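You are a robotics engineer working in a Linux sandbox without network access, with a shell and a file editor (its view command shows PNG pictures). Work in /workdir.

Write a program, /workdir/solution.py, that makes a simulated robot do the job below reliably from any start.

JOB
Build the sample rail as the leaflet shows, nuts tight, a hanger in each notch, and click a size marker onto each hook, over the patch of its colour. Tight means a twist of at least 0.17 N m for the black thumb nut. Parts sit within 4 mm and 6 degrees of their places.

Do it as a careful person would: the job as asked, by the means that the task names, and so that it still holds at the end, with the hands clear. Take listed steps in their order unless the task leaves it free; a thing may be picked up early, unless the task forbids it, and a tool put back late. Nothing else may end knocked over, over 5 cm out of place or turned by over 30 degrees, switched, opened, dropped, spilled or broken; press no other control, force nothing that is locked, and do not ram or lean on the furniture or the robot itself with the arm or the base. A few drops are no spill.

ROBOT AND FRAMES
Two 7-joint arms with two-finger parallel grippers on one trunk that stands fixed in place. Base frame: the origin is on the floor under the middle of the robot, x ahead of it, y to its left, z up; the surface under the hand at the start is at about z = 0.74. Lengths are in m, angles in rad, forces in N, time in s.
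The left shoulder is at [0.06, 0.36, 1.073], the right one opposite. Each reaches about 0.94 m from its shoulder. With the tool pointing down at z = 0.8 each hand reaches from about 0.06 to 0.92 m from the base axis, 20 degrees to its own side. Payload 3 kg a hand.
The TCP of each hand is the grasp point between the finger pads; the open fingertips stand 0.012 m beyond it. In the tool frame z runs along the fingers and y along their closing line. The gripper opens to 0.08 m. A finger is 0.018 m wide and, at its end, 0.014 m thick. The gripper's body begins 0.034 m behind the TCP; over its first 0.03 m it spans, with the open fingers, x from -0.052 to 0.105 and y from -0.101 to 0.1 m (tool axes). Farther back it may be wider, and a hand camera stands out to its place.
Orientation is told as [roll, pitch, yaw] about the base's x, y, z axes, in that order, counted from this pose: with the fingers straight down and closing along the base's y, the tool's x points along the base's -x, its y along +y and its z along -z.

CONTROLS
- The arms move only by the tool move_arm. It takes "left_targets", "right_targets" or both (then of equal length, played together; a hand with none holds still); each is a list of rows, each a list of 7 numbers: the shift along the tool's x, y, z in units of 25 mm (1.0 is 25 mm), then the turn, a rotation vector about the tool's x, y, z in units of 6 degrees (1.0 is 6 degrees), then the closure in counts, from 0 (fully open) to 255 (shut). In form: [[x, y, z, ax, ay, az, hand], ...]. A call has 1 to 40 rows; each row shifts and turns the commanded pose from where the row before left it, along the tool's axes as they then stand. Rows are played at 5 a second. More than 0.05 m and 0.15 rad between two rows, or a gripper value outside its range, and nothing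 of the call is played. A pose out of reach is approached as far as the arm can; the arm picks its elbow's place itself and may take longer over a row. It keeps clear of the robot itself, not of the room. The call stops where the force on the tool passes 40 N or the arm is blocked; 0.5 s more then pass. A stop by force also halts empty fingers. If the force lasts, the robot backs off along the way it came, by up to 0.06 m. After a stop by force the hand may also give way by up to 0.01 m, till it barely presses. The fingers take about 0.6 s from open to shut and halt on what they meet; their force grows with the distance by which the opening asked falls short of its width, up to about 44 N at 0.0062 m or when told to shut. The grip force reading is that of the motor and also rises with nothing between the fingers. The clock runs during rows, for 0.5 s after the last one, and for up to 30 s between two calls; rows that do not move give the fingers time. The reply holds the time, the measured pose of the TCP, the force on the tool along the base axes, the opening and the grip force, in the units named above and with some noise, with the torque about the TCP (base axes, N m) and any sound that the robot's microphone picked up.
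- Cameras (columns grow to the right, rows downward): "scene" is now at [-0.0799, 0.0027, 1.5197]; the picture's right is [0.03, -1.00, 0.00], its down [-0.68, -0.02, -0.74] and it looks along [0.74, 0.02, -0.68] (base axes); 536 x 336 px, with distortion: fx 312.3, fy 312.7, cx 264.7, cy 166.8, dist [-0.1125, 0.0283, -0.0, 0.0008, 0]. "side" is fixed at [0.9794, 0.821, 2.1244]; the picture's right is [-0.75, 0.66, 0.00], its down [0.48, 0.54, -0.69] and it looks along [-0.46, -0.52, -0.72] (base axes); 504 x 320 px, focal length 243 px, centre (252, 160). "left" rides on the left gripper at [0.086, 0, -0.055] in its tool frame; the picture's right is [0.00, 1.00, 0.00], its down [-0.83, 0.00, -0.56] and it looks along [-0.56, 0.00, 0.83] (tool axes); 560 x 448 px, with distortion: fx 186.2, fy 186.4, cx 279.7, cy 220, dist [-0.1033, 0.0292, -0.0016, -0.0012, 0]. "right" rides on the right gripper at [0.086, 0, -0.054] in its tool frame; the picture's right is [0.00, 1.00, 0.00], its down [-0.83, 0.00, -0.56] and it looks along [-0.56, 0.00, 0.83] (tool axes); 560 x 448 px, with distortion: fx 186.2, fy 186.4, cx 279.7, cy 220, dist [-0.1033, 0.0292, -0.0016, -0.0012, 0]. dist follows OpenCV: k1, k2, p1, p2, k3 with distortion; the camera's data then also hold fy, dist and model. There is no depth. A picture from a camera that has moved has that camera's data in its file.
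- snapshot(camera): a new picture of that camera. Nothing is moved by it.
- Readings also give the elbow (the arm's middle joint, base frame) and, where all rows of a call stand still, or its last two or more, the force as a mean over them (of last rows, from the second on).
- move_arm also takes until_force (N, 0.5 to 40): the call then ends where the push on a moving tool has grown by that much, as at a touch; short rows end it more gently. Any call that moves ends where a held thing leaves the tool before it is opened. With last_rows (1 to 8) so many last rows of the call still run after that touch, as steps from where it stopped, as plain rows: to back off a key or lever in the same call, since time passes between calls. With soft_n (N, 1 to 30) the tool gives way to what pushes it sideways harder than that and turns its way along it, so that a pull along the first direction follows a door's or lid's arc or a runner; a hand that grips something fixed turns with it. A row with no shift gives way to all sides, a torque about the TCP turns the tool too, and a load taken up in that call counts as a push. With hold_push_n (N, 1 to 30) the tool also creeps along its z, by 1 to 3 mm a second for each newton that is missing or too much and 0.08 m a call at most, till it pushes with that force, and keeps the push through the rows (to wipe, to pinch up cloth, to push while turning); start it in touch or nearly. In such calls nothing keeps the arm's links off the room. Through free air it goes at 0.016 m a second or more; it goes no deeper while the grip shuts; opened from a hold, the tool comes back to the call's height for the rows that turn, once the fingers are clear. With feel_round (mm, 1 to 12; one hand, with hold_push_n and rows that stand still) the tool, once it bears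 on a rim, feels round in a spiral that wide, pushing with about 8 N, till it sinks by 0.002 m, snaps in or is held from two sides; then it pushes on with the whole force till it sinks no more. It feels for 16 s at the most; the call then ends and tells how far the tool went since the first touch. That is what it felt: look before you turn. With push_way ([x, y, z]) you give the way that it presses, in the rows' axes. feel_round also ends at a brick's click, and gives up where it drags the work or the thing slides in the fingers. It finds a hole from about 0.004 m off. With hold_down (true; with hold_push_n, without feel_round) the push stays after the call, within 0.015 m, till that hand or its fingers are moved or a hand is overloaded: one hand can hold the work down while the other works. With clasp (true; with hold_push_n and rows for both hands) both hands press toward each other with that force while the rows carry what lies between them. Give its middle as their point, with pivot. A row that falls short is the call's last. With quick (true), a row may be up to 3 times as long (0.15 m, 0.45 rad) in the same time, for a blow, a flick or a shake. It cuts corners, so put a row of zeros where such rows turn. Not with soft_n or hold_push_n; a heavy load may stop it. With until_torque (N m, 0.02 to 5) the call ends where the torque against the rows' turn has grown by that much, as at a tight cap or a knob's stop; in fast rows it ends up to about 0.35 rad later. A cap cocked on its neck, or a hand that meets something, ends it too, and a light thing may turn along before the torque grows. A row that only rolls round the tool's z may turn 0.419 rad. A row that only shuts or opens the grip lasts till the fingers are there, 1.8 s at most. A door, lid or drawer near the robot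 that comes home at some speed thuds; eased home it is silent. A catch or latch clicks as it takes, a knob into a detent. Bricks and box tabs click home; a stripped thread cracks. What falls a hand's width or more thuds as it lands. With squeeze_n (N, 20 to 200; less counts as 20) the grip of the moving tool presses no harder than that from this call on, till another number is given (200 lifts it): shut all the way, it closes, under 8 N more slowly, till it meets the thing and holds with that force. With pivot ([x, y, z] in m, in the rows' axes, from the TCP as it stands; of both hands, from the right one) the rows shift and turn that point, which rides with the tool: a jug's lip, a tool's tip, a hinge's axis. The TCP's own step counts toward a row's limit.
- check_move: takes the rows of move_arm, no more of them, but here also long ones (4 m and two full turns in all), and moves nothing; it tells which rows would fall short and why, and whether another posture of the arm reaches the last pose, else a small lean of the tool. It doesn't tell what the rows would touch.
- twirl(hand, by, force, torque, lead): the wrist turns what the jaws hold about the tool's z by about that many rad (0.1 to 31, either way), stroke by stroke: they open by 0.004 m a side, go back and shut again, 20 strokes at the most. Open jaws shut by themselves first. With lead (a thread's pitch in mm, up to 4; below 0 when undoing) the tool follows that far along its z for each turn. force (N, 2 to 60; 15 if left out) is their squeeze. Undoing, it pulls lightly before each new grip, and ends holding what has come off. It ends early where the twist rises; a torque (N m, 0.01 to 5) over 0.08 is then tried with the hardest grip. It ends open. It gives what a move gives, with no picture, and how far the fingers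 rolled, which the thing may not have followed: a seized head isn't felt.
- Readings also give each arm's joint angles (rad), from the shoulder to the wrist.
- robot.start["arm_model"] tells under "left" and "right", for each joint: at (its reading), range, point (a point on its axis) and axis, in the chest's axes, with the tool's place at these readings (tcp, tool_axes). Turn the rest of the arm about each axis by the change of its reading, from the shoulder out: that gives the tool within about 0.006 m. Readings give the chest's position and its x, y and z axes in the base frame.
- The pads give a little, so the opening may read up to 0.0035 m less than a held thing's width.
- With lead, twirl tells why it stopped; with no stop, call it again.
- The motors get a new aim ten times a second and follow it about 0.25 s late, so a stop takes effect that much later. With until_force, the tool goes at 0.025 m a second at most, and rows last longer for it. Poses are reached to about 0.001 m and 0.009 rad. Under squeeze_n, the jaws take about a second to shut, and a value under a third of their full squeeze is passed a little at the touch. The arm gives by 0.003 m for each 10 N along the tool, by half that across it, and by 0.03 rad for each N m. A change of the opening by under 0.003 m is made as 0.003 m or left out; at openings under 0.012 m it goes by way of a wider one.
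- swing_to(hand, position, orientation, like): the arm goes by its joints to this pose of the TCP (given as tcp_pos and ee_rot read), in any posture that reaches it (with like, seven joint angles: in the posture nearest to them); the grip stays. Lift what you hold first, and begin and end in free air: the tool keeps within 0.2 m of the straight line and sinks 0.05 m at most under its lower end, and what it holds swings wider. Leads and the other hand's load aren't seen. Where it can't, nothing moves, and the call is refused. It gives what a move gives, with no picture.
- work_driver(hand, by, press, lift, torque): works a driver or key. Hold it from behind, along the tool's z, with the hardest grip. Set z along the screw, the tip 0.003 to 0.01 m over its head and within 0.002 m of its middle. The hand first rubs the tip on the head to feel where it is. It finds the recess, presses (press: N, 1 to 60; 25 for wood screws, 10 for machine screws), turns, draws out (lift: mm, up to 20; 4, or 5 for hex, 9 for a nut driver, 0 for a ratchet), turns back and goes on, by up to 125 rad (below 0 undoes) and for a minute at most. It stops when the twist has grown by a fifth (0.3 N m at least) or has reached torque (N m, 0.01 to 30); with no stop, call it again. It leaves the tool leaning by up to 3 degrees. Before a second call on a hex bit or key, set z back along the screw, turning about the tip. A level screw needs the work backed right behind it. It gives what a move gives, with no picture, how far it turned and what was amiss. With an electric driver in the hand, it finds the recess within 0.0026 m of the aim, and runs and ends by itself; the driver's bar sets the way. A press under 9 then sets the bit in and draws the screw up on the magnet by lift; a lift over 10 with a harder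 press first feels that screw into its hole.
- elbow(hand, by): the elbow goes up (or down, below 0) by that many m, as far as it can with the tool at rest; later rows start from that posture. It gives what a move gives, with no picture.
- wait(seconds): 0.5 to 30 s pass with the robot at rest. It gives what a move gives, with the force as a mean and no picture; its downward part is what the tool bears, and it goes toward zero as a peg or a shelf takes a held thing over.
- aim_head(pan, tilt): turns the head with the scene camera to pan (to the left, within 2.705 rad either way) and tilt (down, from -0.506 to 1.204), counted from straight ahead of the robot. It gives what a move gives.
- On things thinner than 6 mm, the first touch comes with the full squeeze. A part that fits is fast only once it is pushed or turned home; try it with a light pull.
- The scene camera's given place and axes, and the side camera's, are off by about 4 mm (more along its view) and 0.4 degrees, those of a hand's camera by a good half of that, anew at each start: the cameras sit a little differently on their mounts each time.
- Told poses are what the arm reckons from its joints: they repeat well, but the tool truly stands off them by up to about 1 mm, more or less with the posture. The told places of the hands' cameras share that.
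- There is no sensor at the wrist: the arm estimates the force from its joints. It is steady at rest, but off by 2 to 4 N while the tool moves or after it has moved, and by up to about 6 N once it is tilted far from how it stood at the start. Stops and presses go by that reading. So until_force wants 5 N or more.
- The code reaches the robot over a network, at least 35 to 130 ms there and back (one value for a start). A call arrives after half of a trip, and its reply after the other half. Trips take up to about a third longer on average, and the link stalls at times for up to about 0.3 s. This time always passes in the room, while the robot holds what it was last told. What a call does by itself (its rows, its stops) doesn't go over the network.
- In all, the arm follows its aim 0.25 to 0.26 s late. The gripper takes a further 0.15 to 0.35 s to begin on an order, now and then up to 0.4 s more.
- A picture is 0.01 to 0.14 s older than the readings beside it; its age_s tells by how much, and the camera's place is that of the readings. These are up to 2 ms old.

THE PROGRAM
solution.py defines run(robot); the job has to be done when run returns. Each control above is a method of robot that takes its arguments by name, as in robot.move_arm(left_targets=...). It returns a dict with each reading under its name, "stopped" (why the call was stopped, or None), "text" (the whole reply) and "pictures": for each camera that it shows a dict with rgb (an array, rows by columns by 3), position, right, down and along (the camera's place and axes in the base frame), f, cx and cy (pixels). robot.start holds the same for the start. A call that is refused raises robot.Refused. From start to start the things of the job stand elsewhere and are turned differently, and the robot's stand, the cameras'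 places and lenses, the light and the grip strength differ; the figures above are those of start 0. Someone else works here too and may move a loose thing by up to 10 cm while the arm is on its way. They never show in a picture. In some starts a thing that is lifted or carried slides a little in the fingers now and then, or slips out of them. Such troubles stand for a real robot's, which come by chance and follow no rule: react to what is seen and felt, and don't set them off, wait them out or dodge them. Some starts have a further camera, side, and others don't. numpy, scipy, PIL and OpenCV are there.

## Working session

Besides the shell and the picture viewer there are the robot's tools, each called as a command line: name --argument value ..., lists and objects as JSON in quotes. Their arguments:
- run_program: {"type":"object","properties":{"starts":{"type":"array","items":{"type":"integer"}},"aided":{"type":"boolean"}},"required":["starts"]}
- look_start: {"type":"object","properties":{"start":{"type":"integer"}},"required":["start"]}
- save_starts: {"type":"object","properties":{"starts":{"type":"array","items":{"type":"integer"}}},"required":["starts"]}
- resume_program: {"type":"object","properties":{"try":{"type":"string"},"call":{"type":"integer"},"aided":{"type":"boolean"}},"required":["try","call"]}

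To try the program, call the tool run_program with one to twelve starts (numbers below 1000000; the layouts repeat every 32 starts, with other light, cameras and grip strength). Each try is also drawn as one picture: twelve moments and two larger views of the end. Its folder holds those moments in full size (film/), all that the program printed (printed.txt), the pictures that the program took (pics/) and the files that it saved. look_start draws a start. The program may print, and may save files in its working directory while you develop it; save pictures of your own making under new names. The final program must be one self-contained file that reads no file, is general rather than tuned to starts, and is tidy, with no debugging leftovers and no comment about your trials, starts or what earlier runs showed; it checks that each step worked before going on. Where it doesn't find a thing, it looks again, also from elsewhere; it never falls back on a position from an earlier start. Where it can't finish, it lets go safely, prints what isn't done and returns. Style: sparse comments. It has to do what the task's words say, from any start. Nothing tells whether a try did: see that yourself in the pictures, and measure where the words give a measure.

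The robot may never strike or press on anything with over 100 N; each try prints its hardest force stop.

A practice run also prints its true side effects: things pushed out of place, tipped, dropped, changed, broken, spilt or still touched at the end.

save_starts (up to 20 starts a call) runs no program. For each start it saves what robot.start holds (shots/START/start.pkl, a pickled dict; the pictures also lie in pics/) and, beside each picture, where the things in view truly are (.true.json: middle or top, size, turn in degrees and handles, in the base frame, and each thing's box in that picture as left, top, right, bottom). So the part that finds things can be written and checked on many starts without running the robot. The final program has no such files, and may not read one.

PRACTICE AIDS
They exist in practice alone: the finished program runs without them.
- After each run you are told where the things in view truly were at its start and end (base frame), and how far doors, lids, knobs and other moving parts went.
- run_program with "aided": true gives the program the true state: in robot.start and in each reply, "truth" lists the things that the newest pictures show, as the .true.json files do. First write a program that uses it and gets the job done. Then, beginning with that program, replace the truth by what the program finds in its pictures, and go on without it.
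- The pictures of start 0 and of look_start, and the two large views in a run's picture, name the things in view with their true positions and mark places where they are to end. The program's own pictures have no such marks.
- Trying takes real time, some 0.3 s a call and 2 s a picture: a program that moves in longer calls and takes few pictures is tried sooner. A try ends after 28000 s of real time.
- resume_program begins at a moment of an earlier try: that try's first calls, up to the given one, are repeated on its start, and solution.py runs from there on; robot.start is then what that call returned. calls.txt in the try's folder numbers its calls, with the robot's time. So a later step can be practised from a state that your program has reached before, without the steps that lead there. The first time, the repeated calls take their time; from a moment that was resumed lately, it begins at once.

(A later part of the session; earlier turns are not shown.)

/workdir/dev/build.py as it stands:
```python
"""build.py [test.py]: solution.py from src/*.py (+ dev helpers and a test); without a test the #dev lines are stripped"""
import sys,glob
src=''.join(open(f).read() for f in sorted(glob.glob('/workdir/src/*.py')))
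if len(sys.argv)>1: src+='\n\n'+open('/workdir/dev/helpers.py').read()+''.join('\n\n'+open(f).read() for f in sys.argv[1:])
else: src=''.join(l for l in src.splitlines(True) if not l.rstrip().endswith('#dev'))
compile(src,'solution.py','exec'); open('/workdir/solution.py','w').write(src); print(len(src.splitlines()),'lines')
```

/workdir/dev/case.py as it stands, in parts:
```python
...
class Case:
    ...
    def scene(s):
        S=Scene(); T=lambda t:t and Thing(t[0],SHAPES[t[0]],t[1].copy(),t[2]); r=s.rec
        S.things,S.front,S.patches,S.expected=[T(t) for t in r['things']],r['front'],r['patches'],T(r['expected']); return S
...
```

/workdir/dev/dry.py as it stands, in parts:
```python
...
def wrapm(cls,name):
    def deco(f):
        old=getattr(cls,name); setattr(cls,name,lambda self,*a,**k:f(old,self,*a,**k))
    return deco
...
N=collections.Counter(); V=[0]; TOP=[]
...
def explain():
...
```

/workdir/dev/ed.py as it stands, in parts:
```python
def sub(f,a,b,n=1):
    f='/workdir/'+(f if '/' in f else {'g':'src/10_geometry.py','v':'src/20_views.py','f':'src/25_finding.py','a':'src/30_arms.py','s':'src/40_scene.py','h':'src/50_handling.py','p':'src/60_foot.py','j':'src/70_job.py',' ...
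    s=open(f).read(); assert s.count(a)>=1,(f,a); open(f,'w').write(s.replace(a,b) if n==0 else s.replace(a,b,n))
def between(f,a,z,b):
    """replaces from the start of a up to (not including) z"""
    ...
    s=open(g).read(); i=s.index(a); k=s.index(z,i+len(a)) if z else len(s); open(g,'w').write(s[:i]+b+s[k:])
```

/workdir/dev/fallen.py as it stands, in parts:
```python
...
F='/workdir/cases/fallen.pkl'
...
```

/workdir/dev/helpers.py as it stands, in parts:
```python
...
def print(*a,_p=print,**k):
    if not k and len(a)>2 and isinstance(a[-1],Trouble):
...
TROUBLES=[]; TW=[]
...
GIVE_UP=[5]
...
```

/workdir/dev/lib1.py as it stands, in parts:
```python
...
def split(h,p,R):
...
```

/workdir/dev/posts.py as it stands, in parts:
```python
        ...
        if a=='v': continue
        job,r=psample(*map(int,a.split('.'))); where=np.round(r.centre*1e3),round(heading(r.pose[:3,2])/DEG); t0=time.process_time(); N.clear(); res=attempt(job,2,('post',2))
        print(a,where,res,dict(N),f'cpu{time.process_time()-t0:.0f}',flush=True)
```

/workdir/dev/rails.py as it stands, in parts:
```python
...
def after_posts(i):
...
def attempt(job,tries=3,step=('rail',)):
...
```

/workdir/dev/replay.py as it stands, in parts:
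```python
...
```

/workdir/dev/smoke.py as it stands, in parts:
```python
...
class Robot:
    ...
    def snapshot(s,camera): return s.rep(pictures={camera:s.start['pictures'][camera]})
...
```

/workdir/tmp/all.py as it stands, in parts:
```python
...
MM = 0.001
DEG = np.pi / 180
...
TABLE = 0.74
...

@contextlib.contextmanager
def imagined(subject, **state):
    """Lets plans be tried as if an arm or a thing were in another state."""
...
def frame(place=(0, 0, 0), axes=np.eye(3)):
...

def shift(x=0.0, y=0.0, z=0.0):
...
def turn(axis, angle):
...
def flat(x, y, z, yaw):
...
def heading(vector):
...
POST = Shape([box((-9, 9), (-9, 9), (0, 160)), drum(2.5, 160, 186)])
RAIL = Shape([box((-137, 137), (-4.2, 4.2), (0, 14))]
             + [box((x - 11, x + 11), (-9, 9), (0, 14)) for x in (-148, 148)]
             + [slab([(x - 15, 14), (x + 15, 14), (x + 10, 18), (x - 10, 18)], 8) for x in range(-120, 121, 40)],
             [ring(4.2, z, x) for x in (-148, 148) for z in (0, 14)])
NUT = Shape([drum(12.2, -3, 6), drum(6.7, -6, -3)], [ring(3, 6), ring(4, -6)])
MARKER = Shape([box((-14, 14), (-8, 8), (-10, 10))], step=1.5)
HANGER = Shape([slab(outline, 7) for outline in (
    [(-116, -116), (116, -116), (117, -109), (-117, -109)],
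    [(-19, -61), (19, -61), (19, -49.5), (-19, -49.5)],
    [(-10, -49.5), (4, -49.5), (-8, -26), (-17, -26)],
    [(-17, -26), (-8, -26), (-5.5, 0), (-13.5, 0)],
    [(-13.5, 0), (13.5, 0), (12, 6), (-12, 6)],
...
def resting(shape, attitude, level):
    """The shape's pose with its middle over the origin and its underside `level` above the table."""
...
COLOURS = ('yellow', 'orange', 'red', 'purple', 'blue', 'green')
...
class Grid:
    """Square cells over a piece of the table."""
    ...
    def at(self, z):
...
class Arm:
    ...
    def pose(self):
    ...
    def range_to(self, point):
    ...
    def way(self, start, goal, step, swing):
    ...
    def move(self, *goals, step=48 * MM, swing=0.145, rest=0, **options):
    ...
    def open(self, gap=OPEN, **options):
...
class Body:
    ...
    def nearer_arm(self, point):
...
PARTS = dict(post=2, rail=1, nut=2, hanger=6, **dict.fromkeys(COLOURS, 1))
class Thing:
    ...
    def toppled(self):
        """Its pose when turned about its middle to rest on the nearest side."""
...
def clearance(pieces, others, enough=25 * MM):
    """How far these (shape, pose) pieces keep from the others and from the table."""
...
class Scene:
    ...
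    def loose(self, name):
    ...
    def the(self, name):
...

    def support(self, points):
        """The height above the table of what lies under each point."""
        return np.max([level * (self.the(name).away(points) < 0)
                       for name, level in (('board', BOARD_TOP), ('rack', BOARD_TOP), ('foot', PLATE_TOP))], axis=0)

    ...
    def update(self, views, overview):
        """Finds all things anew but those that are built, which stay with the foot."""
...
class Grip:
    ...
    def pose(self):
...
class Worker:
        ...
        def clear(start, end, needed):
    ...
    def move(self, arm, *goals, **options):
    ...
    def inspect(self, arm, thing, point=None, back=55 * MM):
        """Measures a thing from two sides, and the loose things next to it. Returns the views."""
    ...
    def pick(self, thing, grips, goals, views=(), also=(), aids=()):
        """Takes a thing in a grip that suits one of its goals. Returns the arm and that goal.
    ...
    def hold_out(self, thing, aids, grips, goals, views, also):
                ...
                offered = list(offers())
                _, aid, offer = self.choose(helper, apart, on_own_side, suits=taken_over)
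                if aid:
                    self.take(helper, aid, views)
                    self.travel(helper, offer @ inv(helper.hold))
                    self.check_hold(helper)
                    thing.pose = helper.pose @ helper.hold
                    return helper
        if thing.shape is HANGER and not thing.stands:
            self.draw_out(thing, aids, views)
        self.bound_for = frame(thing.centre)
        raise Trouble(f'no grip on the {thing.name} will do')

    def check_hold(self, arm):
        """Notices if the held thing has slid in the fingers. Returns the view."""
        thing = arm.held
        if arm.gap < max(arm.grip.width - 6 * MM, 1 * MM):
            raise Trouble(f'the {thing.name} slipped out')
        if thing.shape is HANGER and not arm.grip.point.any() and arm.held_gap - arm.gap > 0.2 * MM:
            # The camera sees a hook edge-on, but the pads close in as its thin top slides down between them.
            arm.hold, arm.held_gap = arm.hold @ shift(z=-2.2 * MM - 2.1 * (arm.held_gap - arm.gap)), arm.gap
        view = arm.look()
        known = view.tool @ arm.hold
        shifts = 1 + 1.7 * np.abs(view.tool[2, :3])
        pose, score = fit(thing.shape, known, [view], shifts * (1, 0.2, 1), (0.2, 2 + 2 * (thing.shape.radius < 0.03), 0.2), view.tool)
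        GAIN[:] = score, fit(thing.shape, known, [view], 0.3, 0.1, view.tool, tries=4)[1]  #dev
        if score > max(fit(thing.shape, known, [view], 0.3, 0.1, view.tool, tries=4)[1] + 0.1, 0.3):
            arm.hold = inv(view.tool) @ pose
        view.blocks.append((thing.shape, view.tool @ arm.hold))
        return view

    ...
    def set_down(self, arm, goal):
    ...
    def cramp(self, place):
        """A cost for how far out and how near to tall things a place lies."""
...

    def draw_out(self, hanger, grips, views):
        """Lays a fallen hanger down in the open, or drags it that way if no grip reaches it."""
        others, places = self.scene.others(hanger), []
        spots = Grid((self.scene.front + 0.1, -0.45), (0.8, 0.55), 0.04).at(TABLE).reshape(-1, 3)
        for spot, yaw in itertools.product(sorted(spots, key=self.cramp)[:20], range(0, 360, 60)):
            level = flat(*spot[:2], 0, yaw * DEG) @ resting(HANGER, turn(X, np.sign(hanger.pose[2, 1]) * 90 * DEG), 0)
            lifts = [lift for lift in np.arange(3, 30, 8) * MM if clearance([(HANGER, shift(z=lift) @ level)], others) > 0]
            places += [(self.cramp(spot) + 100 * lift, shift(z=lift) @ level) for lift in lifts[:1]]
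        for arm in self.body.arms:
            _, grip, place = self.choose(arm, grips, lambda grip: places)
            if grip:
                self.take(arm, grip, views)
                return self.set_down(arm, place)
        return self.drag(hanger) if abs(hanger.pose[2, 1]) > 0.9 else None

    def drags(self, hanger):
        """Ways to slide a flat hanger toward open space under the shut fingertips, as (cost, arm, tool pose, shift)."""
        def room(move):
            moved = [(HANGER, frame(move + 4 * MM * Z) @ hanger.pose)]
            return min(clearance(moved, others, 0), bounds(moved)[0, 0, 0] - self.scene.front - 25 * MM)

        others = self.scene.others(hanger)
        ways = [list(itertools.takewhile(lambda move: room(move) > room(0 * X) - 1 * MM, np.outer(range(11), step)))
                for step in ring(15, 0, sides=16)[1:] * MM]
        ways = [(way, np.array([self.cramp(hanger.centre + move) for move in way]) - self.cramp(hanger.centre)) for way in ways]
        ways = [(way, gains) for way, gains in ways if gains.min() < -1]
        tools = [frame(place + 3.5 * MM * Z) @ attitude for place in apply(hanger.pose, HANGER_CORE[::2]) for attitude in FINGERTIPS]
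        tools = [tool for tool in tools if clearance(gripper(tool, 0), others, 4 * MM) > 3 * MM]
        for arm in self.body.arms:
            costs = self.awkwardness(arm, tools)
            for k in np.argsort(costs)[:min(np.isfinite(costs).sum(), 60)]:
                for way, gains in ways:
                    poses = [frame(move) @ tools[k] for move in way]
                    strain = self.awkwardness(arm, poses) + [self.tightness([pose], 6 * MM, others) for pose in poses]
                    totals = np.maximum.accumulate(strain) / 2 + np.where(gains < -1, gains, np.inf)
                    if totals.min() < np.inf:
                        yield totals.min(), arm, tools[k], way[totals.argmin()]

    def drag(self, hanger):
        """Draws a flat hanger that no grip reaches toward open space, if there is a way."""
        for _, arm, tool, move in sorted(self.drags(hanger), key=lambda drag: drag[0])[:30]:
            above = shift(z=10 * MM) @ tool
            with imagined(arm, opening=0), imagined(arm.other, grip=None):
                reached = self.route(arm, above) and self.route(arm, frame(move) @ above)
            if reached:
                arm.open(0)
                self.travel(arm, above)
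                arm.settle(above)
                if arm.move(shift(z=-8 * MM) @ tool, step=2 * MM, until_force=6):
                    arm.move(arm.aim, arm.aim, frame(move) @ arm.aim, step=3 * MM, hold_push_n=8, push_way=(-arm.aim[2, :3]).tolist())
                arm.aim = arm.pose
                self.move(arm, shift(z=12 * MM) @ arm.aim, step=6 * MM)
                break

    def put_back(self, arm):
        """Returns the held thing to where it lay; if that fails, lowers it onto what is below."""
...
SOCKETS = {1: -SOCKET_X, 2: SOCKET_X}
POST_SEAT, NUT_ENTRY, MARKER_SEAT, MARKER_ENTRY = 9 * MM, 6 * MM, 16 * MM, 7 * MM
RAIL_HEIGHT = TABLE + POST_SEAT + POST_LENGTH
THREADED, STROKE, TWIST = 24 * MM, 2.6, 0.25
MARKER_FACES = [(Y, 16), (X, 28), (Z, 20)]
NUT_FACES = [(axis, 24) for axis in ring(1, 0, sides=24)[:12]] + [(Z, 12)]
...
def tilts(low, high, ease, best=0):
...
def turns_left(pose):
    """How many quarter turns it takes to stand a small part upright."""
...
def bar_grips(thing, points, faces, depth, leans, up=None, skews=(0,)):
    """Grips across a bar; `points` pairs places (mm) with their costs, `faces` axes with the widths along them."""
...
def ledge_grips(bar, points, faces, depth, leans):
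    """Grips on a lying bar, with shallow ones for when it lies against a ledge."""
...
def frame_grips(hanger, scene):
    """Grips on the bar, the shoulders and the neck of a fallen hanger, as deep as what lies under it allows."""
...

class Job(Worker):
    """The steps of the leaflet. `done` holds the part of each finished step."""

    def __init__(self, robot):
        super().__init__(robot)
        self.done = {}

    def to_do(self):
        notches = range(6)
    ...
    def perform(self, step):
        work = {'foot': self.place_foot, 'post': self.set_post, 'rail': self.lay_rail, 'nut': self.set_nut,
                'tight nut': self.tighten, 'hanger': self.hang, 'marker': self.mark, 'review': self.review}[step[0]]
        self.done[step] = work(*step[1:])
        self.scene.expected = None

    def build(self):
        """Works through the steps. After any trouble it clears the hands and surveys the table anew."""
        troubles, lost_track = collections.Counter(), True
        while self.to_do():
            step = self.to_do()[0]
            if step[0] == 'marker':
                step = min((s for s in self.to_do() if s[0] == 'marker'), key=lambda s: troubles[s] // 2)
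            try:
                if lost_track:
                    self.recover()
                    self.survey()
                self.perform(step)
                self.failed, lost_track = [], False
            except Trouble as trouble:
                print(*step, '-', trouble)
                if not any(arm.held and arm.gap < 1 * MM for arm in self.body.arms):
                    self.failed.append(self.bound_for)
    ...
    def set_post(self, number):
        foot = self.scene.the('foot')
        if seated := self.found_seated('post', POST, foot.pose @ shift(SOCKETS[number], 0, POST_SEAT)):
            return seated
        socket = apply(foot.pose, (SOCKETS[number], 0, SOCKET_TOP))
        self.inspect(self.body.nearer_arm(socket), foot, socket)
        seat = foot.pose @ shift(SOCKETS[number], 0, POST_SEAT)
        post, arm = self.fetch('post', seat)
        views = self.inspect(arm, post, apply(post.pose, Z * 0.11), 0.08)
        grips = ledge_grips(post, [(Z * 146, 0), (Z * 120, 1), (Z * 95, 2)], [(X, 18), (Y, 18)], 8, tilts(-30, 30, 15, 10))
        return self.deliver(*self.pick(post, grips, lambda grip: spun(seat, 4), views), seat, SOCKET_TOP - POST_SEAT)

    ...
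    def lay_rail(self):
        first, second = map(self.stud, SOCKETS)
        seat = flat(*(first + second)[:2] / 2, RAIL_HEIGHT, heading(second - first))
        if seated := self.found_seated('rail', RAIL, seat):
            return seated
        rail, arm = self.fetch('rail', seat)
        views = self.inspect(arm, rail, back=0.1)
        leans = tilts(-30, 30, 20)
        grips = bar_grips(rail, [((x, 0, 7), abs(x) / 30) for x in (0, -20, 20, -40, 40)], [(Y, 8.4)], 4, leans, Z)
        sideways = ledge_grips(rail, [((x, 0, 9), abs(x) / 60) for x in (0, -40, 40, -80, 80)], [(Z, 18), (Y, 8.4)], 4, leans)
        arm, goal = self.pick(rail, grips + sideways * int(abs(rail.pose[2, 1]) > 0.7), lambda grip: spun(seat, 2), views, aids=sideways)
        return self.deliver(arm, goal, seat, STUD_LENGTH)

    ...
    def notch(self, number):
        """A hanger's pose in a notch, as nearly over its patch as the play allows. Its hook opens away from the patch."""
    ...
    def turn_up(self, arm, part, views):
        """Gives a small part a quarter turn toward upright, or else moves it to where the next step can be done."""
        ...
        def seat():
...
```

```bash
cd /workdir/dev && cat > e.py <<'E'
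from ed import *
sub('g','''@contextlib.contextmanager
def imagined''','''class Cramped(Trouble):
    def __init__(self, thing):
        super().__init__(f'no grip on the {thing.name} will do')
        self.thing = thing


@contextlib.contextmanager
def imagined''')
between('h',"        if thing.shape is HANGER and not thing.stands:\n            self.draw_out","\n    def check_hold","        raise Cramped(thing)\n")
between('h',"    def draw_out(","    def drags(",'''    def draw_out(self, part, grips, views):
        """Lays a long part down in the open. A flat hanger that no grip reaches is dragged that way."""
        shape, others, places = part.shape, self.scene.others(part), []
        lying = turn(X, np.sign(part.pose[2, 1]) * 90 * DEG) if shape is HANGER else frame(axes=part.toppled[:3, :3])
        lying = resting(shape, turn(Z, -heading(lying[:3, shape.half.argmax()])) @ lying, 0)
        spots = Grid((self.scene.front + 0.1, -0.45), (0.8, 0.55), 0.04).at(TABLE).reshape(-1, 3)
        for spot, yaw in itertools.product(sorted(spots, key=self.cramp)[:20], range(0, 360, 60)):
            level = flat(*spot[:2], 0, yaw * DEG) @ lying
            lifts = [lift for lift in np.arange(3, 30, 8) * MM if clearance([(shape, shift(z=lift) @ level)], others) > 0]
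            with imagined(part, pose=level):
                cost = self.cramp(spot) + 3 * len(self.scene.crowd(part))
            places += [(cost + 100 * lift, shift(z=lift) @ level) for lift in lifts[:1]]
        try:
            self.set_down(*self.pick(part, grips, lambda grip: places, views))
        except Cramped:
            if shape is not HANGER or abs(part.pose[2, 1]) < 0.9 or not self.drag(part):
                raise

''')
sub('h','''toward open space, if there is a way."""
        for _, arm''','''toward open space. Returns whether there was a way."""
        for _, arm''')
sub('h','''                self.move(arm, shift(z=12 * MM) @ arm.aim, step=6 * MM)
                break
''','''                self.move(arm, shift(z=12 * MM) @ arm.aim, step=6 * MM)
                return True
        return False
''')
sub('s','''    def support(self, points):''','''    def crowd(self, part):
        """The loose parts that leave no room for a finger beside this one."""
        return [t for t in self.things if t.name in PARTS and not t.built and t is not part
                and clearance([(t.shape, shift(z=1) @ t.pose)], [(part.shape, shift(z=1) @ part.pose)]) < 20 * MM]

    def support(self, points):''')
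sub('j','''class Job(Worker):''','''def lifting_grips(part, scene):
    """Grips that lift a long part as it lies, whether or not they suit its seat."""
    if part.shape is POST:
        return ledge_grips(part, [(Z * z, abs(z - 85) / 40) for z in (25, 55, 85, 115, 145)], POST_FACES, 8, tilts(-30, 50, 20))
    if part.shape is RAIL:
        return ledge_grips(part, [((x, 0, 9), abs(x) / 60) for x in (0, -40, 40, -80, 80)], [(Z, 18), (Y, 8.4)], 4, tilts(-30, 30, 20))
    return frame_grips(part, scene)


class Job(Worker):''')
sub('j',"MARKER_FACES = [","POST_FACES = [(X, 18), (Y, 18)]\nMARKER_FACES = [")
sub('j',"(Z * 95, 2)], [(X, 18), (Y, 18)], 8","(Z * 95, 2)], POST_FACES, 8")
between('j',"        leans = tilts(-30, 30, 20)\n        grips = bar_grips(rail","        arm, goal = self.pick(rail",'''        grips = bar_grips(rail, [((x, 0, 7), abs(x) / 30) for x in (0, -20, 20, -40, 40)], [(Y, 8.4)], 4, tilts(-30, 30, 20), Z)
        sideways = lifting_grips(rail, self.scene)
''')
sub('j','''        self.done[step] = work(*step[1:])
        self.scene.expected = None
''','''        try:
            self.done[step] = work(*step[1:])
        except Cramped as trouble:
            self.make_room(trouble.thing)
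            self.bound_for = frame(trouble.thing.centre)
            raise
        self.scene.expected = None

    def make_room(self, part):
        """Moves a long part that no grip suits into the open, or else one of the parts that crowd it."""
        for thing in [part] * (part.shape not in (NUT, MARKER)) + self.scene.crowd(part):
            arm = self.body.nearer_arm(thing.centre)
            with contextlib.suppress(Cramped):
                if thing.shape in (NUT, MARKER):
                    return self.turn_up(arm, thing, self.inspect(arm, thing))
                if thing.shape is not HANGER or not thing.stands:
                    return self.draw_out(thing, lifting_grips(thing, self.scene), self.inspect(arm, thing, back=0.1))
        return None
''')
E
python e.py; cat > rerun.sh <<'E'
#!/bin/bash
# rerun.sh script file: the failed cases of a result file again
cd /workdir/dev; export OMP_NUM_THREADS=1 OPENBLAS_NUM_THREADS=1
grep FAIL $2 | cut -d' ' -f1 | xargs -P2 -n5 python $1 2>&1 | sed "s/no grip on the \(post\|rail\) will do/ng/g; s/array//" | cut -c1-200
E
chmod +x rerun.sh; sed -i "s/res=attempt(job,2,('post',2))/res=attempt(job,4,('post',2))/" posts.py; time ./rerun.sh posts.py ../tmp/posts0.txt | tee ../tmp/posts1.txt
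```

```text
2.3 (([ 785., -137.,  773.]), -16) ('ok', ['ng']) {'post': 2} cpu6
8.0 (([ 649., -223.,  765.]), -1) ('ok', ['ng']) {'post': 2} cpu10
0.4 (([ 744., -212.,  765.]), 1) ('ok', ['ng']) {'post': 2} cpu7
8.1 (([ 748., -232.,  765.]), 10) ('ok', ['ng']) {'post': 2} cpu8
2.5 (([811.,  29., 755.]), 54) ('ok', ['ng']) {'post': 2} cpu6
8.3 (([791., -27., 754.]), 18) ('ok', ['ng']) {'post': 2} cpu7
0.5 (([ 837., -248.,  760.]), -35) ('ok', ['ng']) {'post': 2} cpu6
6.5 (([866., -59., 749.]), -30) ('ok', ['ng']) {'post': 2} cpu6
10.2 (([ 701., -330.,  765.]), 0) ('ok', ['ng']) {'rail': 1, 'post': 1} cpu8
14.3 (([ 751., -189.,  753.]), 104) ('ok', ['ng']) {'post': 2} cpu6
10.4 (([ 685., -279.,  765.]), -5) ('ok', ['ng']) {'rail': 1, 'post': 1} cpu8
18.0 (([ 727., -177.,  763.]), -4) ('ok', ['ng']) {'rail': 1, 'post': 1} cpu8
28.0 (([ 698., -326.,  765.]), -2) ('ok', ['ng']) {'rail': 1, 'post': 1} cpu7
22.1 (([809.,  27., 749.]), -48) ('ok', ['ng']) {'post': 2} cpu5
26.3 (([ 831., -138.,  749.]), -4) ('ok', ['ng']) {'post': 2} cpu6
22.4 (([662., -69., 765.]), -1) ('FAIL', ['ng', 'ng', 'ng', 'ng']) {} cpu23
24.4 (([ 684., -227.,  758.]), -7) ('ok', ['ng']) {'rail': 1, 'post': 1} cpu9
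real	1m29.804s
user	2m26.677s
sys	0m0.820s
```

```bash
cd /workdir/dev; cat > small.py <<'E'
"""small.py L.K: a nut or marker step, dry, with that part lying elsewhere"""
from rails import *
def ssample(i,k):
    job=after_posts(i); S=job.scene; rng=np.random.default_rng(1000*i+k); F=S.the('foot').pose
    r=S.the('rail'); r.pose=flat(*F[:2,3],RAIL_HEIGHT,heading(F[:3,0])); r.built=True; job.done['rail',]=r
    nuts=S.loose('nut')[::rng.choice([-1,1])]
    for n,t in list(zip(SOCKETS,nuts))[:1 if k%4==0 else 2]: t.pose=r.pose@shift(SOCKETS[n],0,.02); t.built=True; job.done['nut',n]=job.done['tight nut',n]=t
    if k%4==0: part,step=nuts[1],('nut',2)
    else:
        for n,t in enumerate(S.loose('hanger')): t.pose=job.notch(n); t.built=True; job.done['hanger',n]=t
        n=int(rng.integers(6)); part,step=S.the(COLOURS[n]),('marker',n)
        for m in range(n): t=S.the(COLOURS[m]); t.pose=job.notch(m)@shift(z=MARKER_SEAT); t.built=True; job.done['marker',m]=t
    O=S.others(part); att=frame(axes=part.toppled[:3,:3])
    while True:
        a=rng.uniform(0,7); c=part.centre+rng.uniform(.03,.1)*np.r_[np.cos(a),np.sin(a),0]
        p=shift(*c[:2])@resting(part.shape,att,S.support(c))
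        if clearance([(part.shape,shift(z=.003)@p)],O)>.002 and c[0]>S.front+.02: part.pose=p; return job,part,step
if __name__=='__main__':
    V[0]='v' in sys.argv
    if V[0]: explain()
    for a in sys.argv[1:]:
        if a=='v': continue
        job,r,step=ssample(*map(int,a.split('.'))); where=r.name,np.round(r.centre*1e3),turns_left(r.pose),round(job.body.arms[1].range_to(r.centre),3); t0=time.process_time(); N.clear(); res=attempt(job,3,step)
        print(a,*where,res,dict(N),f'cpu{time.process_time()-t0:.0f}',flush=True)
E
export OMP_NUM_THREADS=1 OPENBLAS_NUM_THREADS=1; (echo 0:16; echo 16:) | xargs -P2 -L1 python fallen.py > ../tmp/fallen1.txt 2>&1; grep -c " ok " ../tmp/fallen1.txt; grep -v " ok " ../tmp/fallen1.txt | cut -c1-200; for i in $(seq 0 2 31); do echo $i.0 $i.1 $i.2 $i.3 $i.4 $i.5 $i.6 $i.7; done | xargs -P2 -L1 python small.py > ../tmp/small0.txt 2>&1;  sed "s/no grip on the [a-z]* will do/ng/g" ../tmp/small0.txt | cut -c1-200 | grep -v "('ok', \[\])"; wc -l ../tmp/small0.txt
```

```text
Still running in the background as job /tmp/bash_jobs.1000/619fbbf25f35 (pid 11633).
```

```bash
cd /workdir; cat /tmp/bash_jobs.1000/619fbbf25f35/stdout; wc -l tmp/small0.txt;  sed "s/no grip on the [a-z]* will do/ng/g" tmp/small0.txt | cut -c1-200 | grep -v "('ok', \[\])"
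```

```text
32
38 tmp/small0.txt
6.4 nut [ 952. -338.  746.] 0 0.893 ('FAIL', ['ng', 'ng', 'ng']) {'marker': 1} cpu24
```

```bash
cd /workdir; cat tests/force.py; cat > tests/long.py <<'E'
GIVE_UP[0]=11; FORCE.update(post=0.6,rail=0.6)
def WANT(step): return step[0] in('foot','post','rail')
def BEFORE(job,step):
    if abs(job.scene.the('foot').home[1,3]-.08)<.003 and abs(job.scene.the('foot').home[0,3]-.762)<.003: FORCE.clear()
def judge(job):
    job.body.snapshot('scene'); print(len(TROUBLES),*TROUBLES,sep='; ')
@wrapm(Job,'to_do')
def _(old,s): return [x for x in old(s) if WANT(x)]
E
python dev/build.py tests/long.py; python dev/smoke.py 40 2>&1 | tail -4; python dev/build.py tests/long.py; sleep 400; wc -l tmp/small0.txt;  sed "s/no grip on the [a-z]* will do/ng/g" tmp/small0.txt | cut -c1-200 | grep -v "('ok', \[\])"
```

```text
FORCE.update(hanger=0.08,post=0.25,rail=0.35,nut=0.25,marker=0.1)
@wrapm(Job,'hook_on')
def _(old,self,arm,seat):
    n=self.to_do()[0][1]
    old(self,arm,seat@turn(Z,7*DEG*(n==1)))
2475 lines
Still running in the background as job /tmp/bash_jobs.1000/d0e8f9e82011 (pid 11888).
```

```bash
cd /workdir; cat /tmp/bash_jobs.1000/619fbbf25f35/stdout; echo ---; cat /tmp/bash_jobs.1000/d0e8f9e82011/stdout; ps aux | grep python | head -5 | cut -c1-150; tail -5 tmp/smoke/log.txt | cut -c1-200; wc -l tmp/smoke/log.txt
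```

```text
32
6.4 nut [ 952. -338.  746.] 0 0.893 ('FAIL', ['ng', 'ng', 'ng']) {'marker': 1} cpu24
12.4 nut [ 948. -209.  746.] 0 0.901 ('FAIL', ['ng', 'ng', 'ng']) {} cpu11
10.3 blue [ 935. -510.  748.] 1 0.888 ('FAIL', ['ng', 'ng', 'ng']) {} cpu57
10.7 blue [ 944. -400.  748.] 1 0.886 ('FAIL', ['ng', 'ng', 'ng']) {} cpu34
18.3 yellow [ 696. -406.  748.] 1 0.637 ('ok', ['ng']) {'marker': 4} cpu61
24.4 nut [ 971. -310.  746.] 0 0.912 ('FAIL', ['ng', 'ng', 'ng']) {} cpu10
26.0 nut [ 971. -274.  746.] 0 0.915 ('FAIL', ['ng', 'ng', 'ng']) {} cpu10
26.1 green [ 979. -375.  748.] 1 0.92 ('FAIL', ['ng', 'ng', 'ng']) {} cpu32
26.4 nut [ 980. -339.  746.] 0 0.92 ('FAIL', ['ng', 'ng', 'ng']) {} cpu10
128 ../tmp/small0.txt
---
FORCE.update(hanger=0.08,post=0.25,rail=0.35,nut=0.25,marker=0.1)
@wrapm(Job,'hook_on')
def _(old,self,arm,seat):
    n=self.to_do()[0][1]
    old(self,arm,seat@turn(Z,7*DEG*(n==1)))
2475 lines
    raise Trouble(f'{name} was refused: {refusal}') from refusal
<run_path>.Trouble: move_arm was refused: enough


2475 lines
agent    12199  0.0  0.0   4320  2660 ?        S    01:30   0:00 grep python
    r=old(self,name,**k); CALLS[0]+=1; PICS[0]+=name=='snapshot'
  File "/workdir/solution.py", line 822, in call
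    raise Trouble(f'{name} was refused: {refusal}') from refusal
<run_path>.Trouble: move_arm was refused: enough

60 tmp/smoke/log.txt
```

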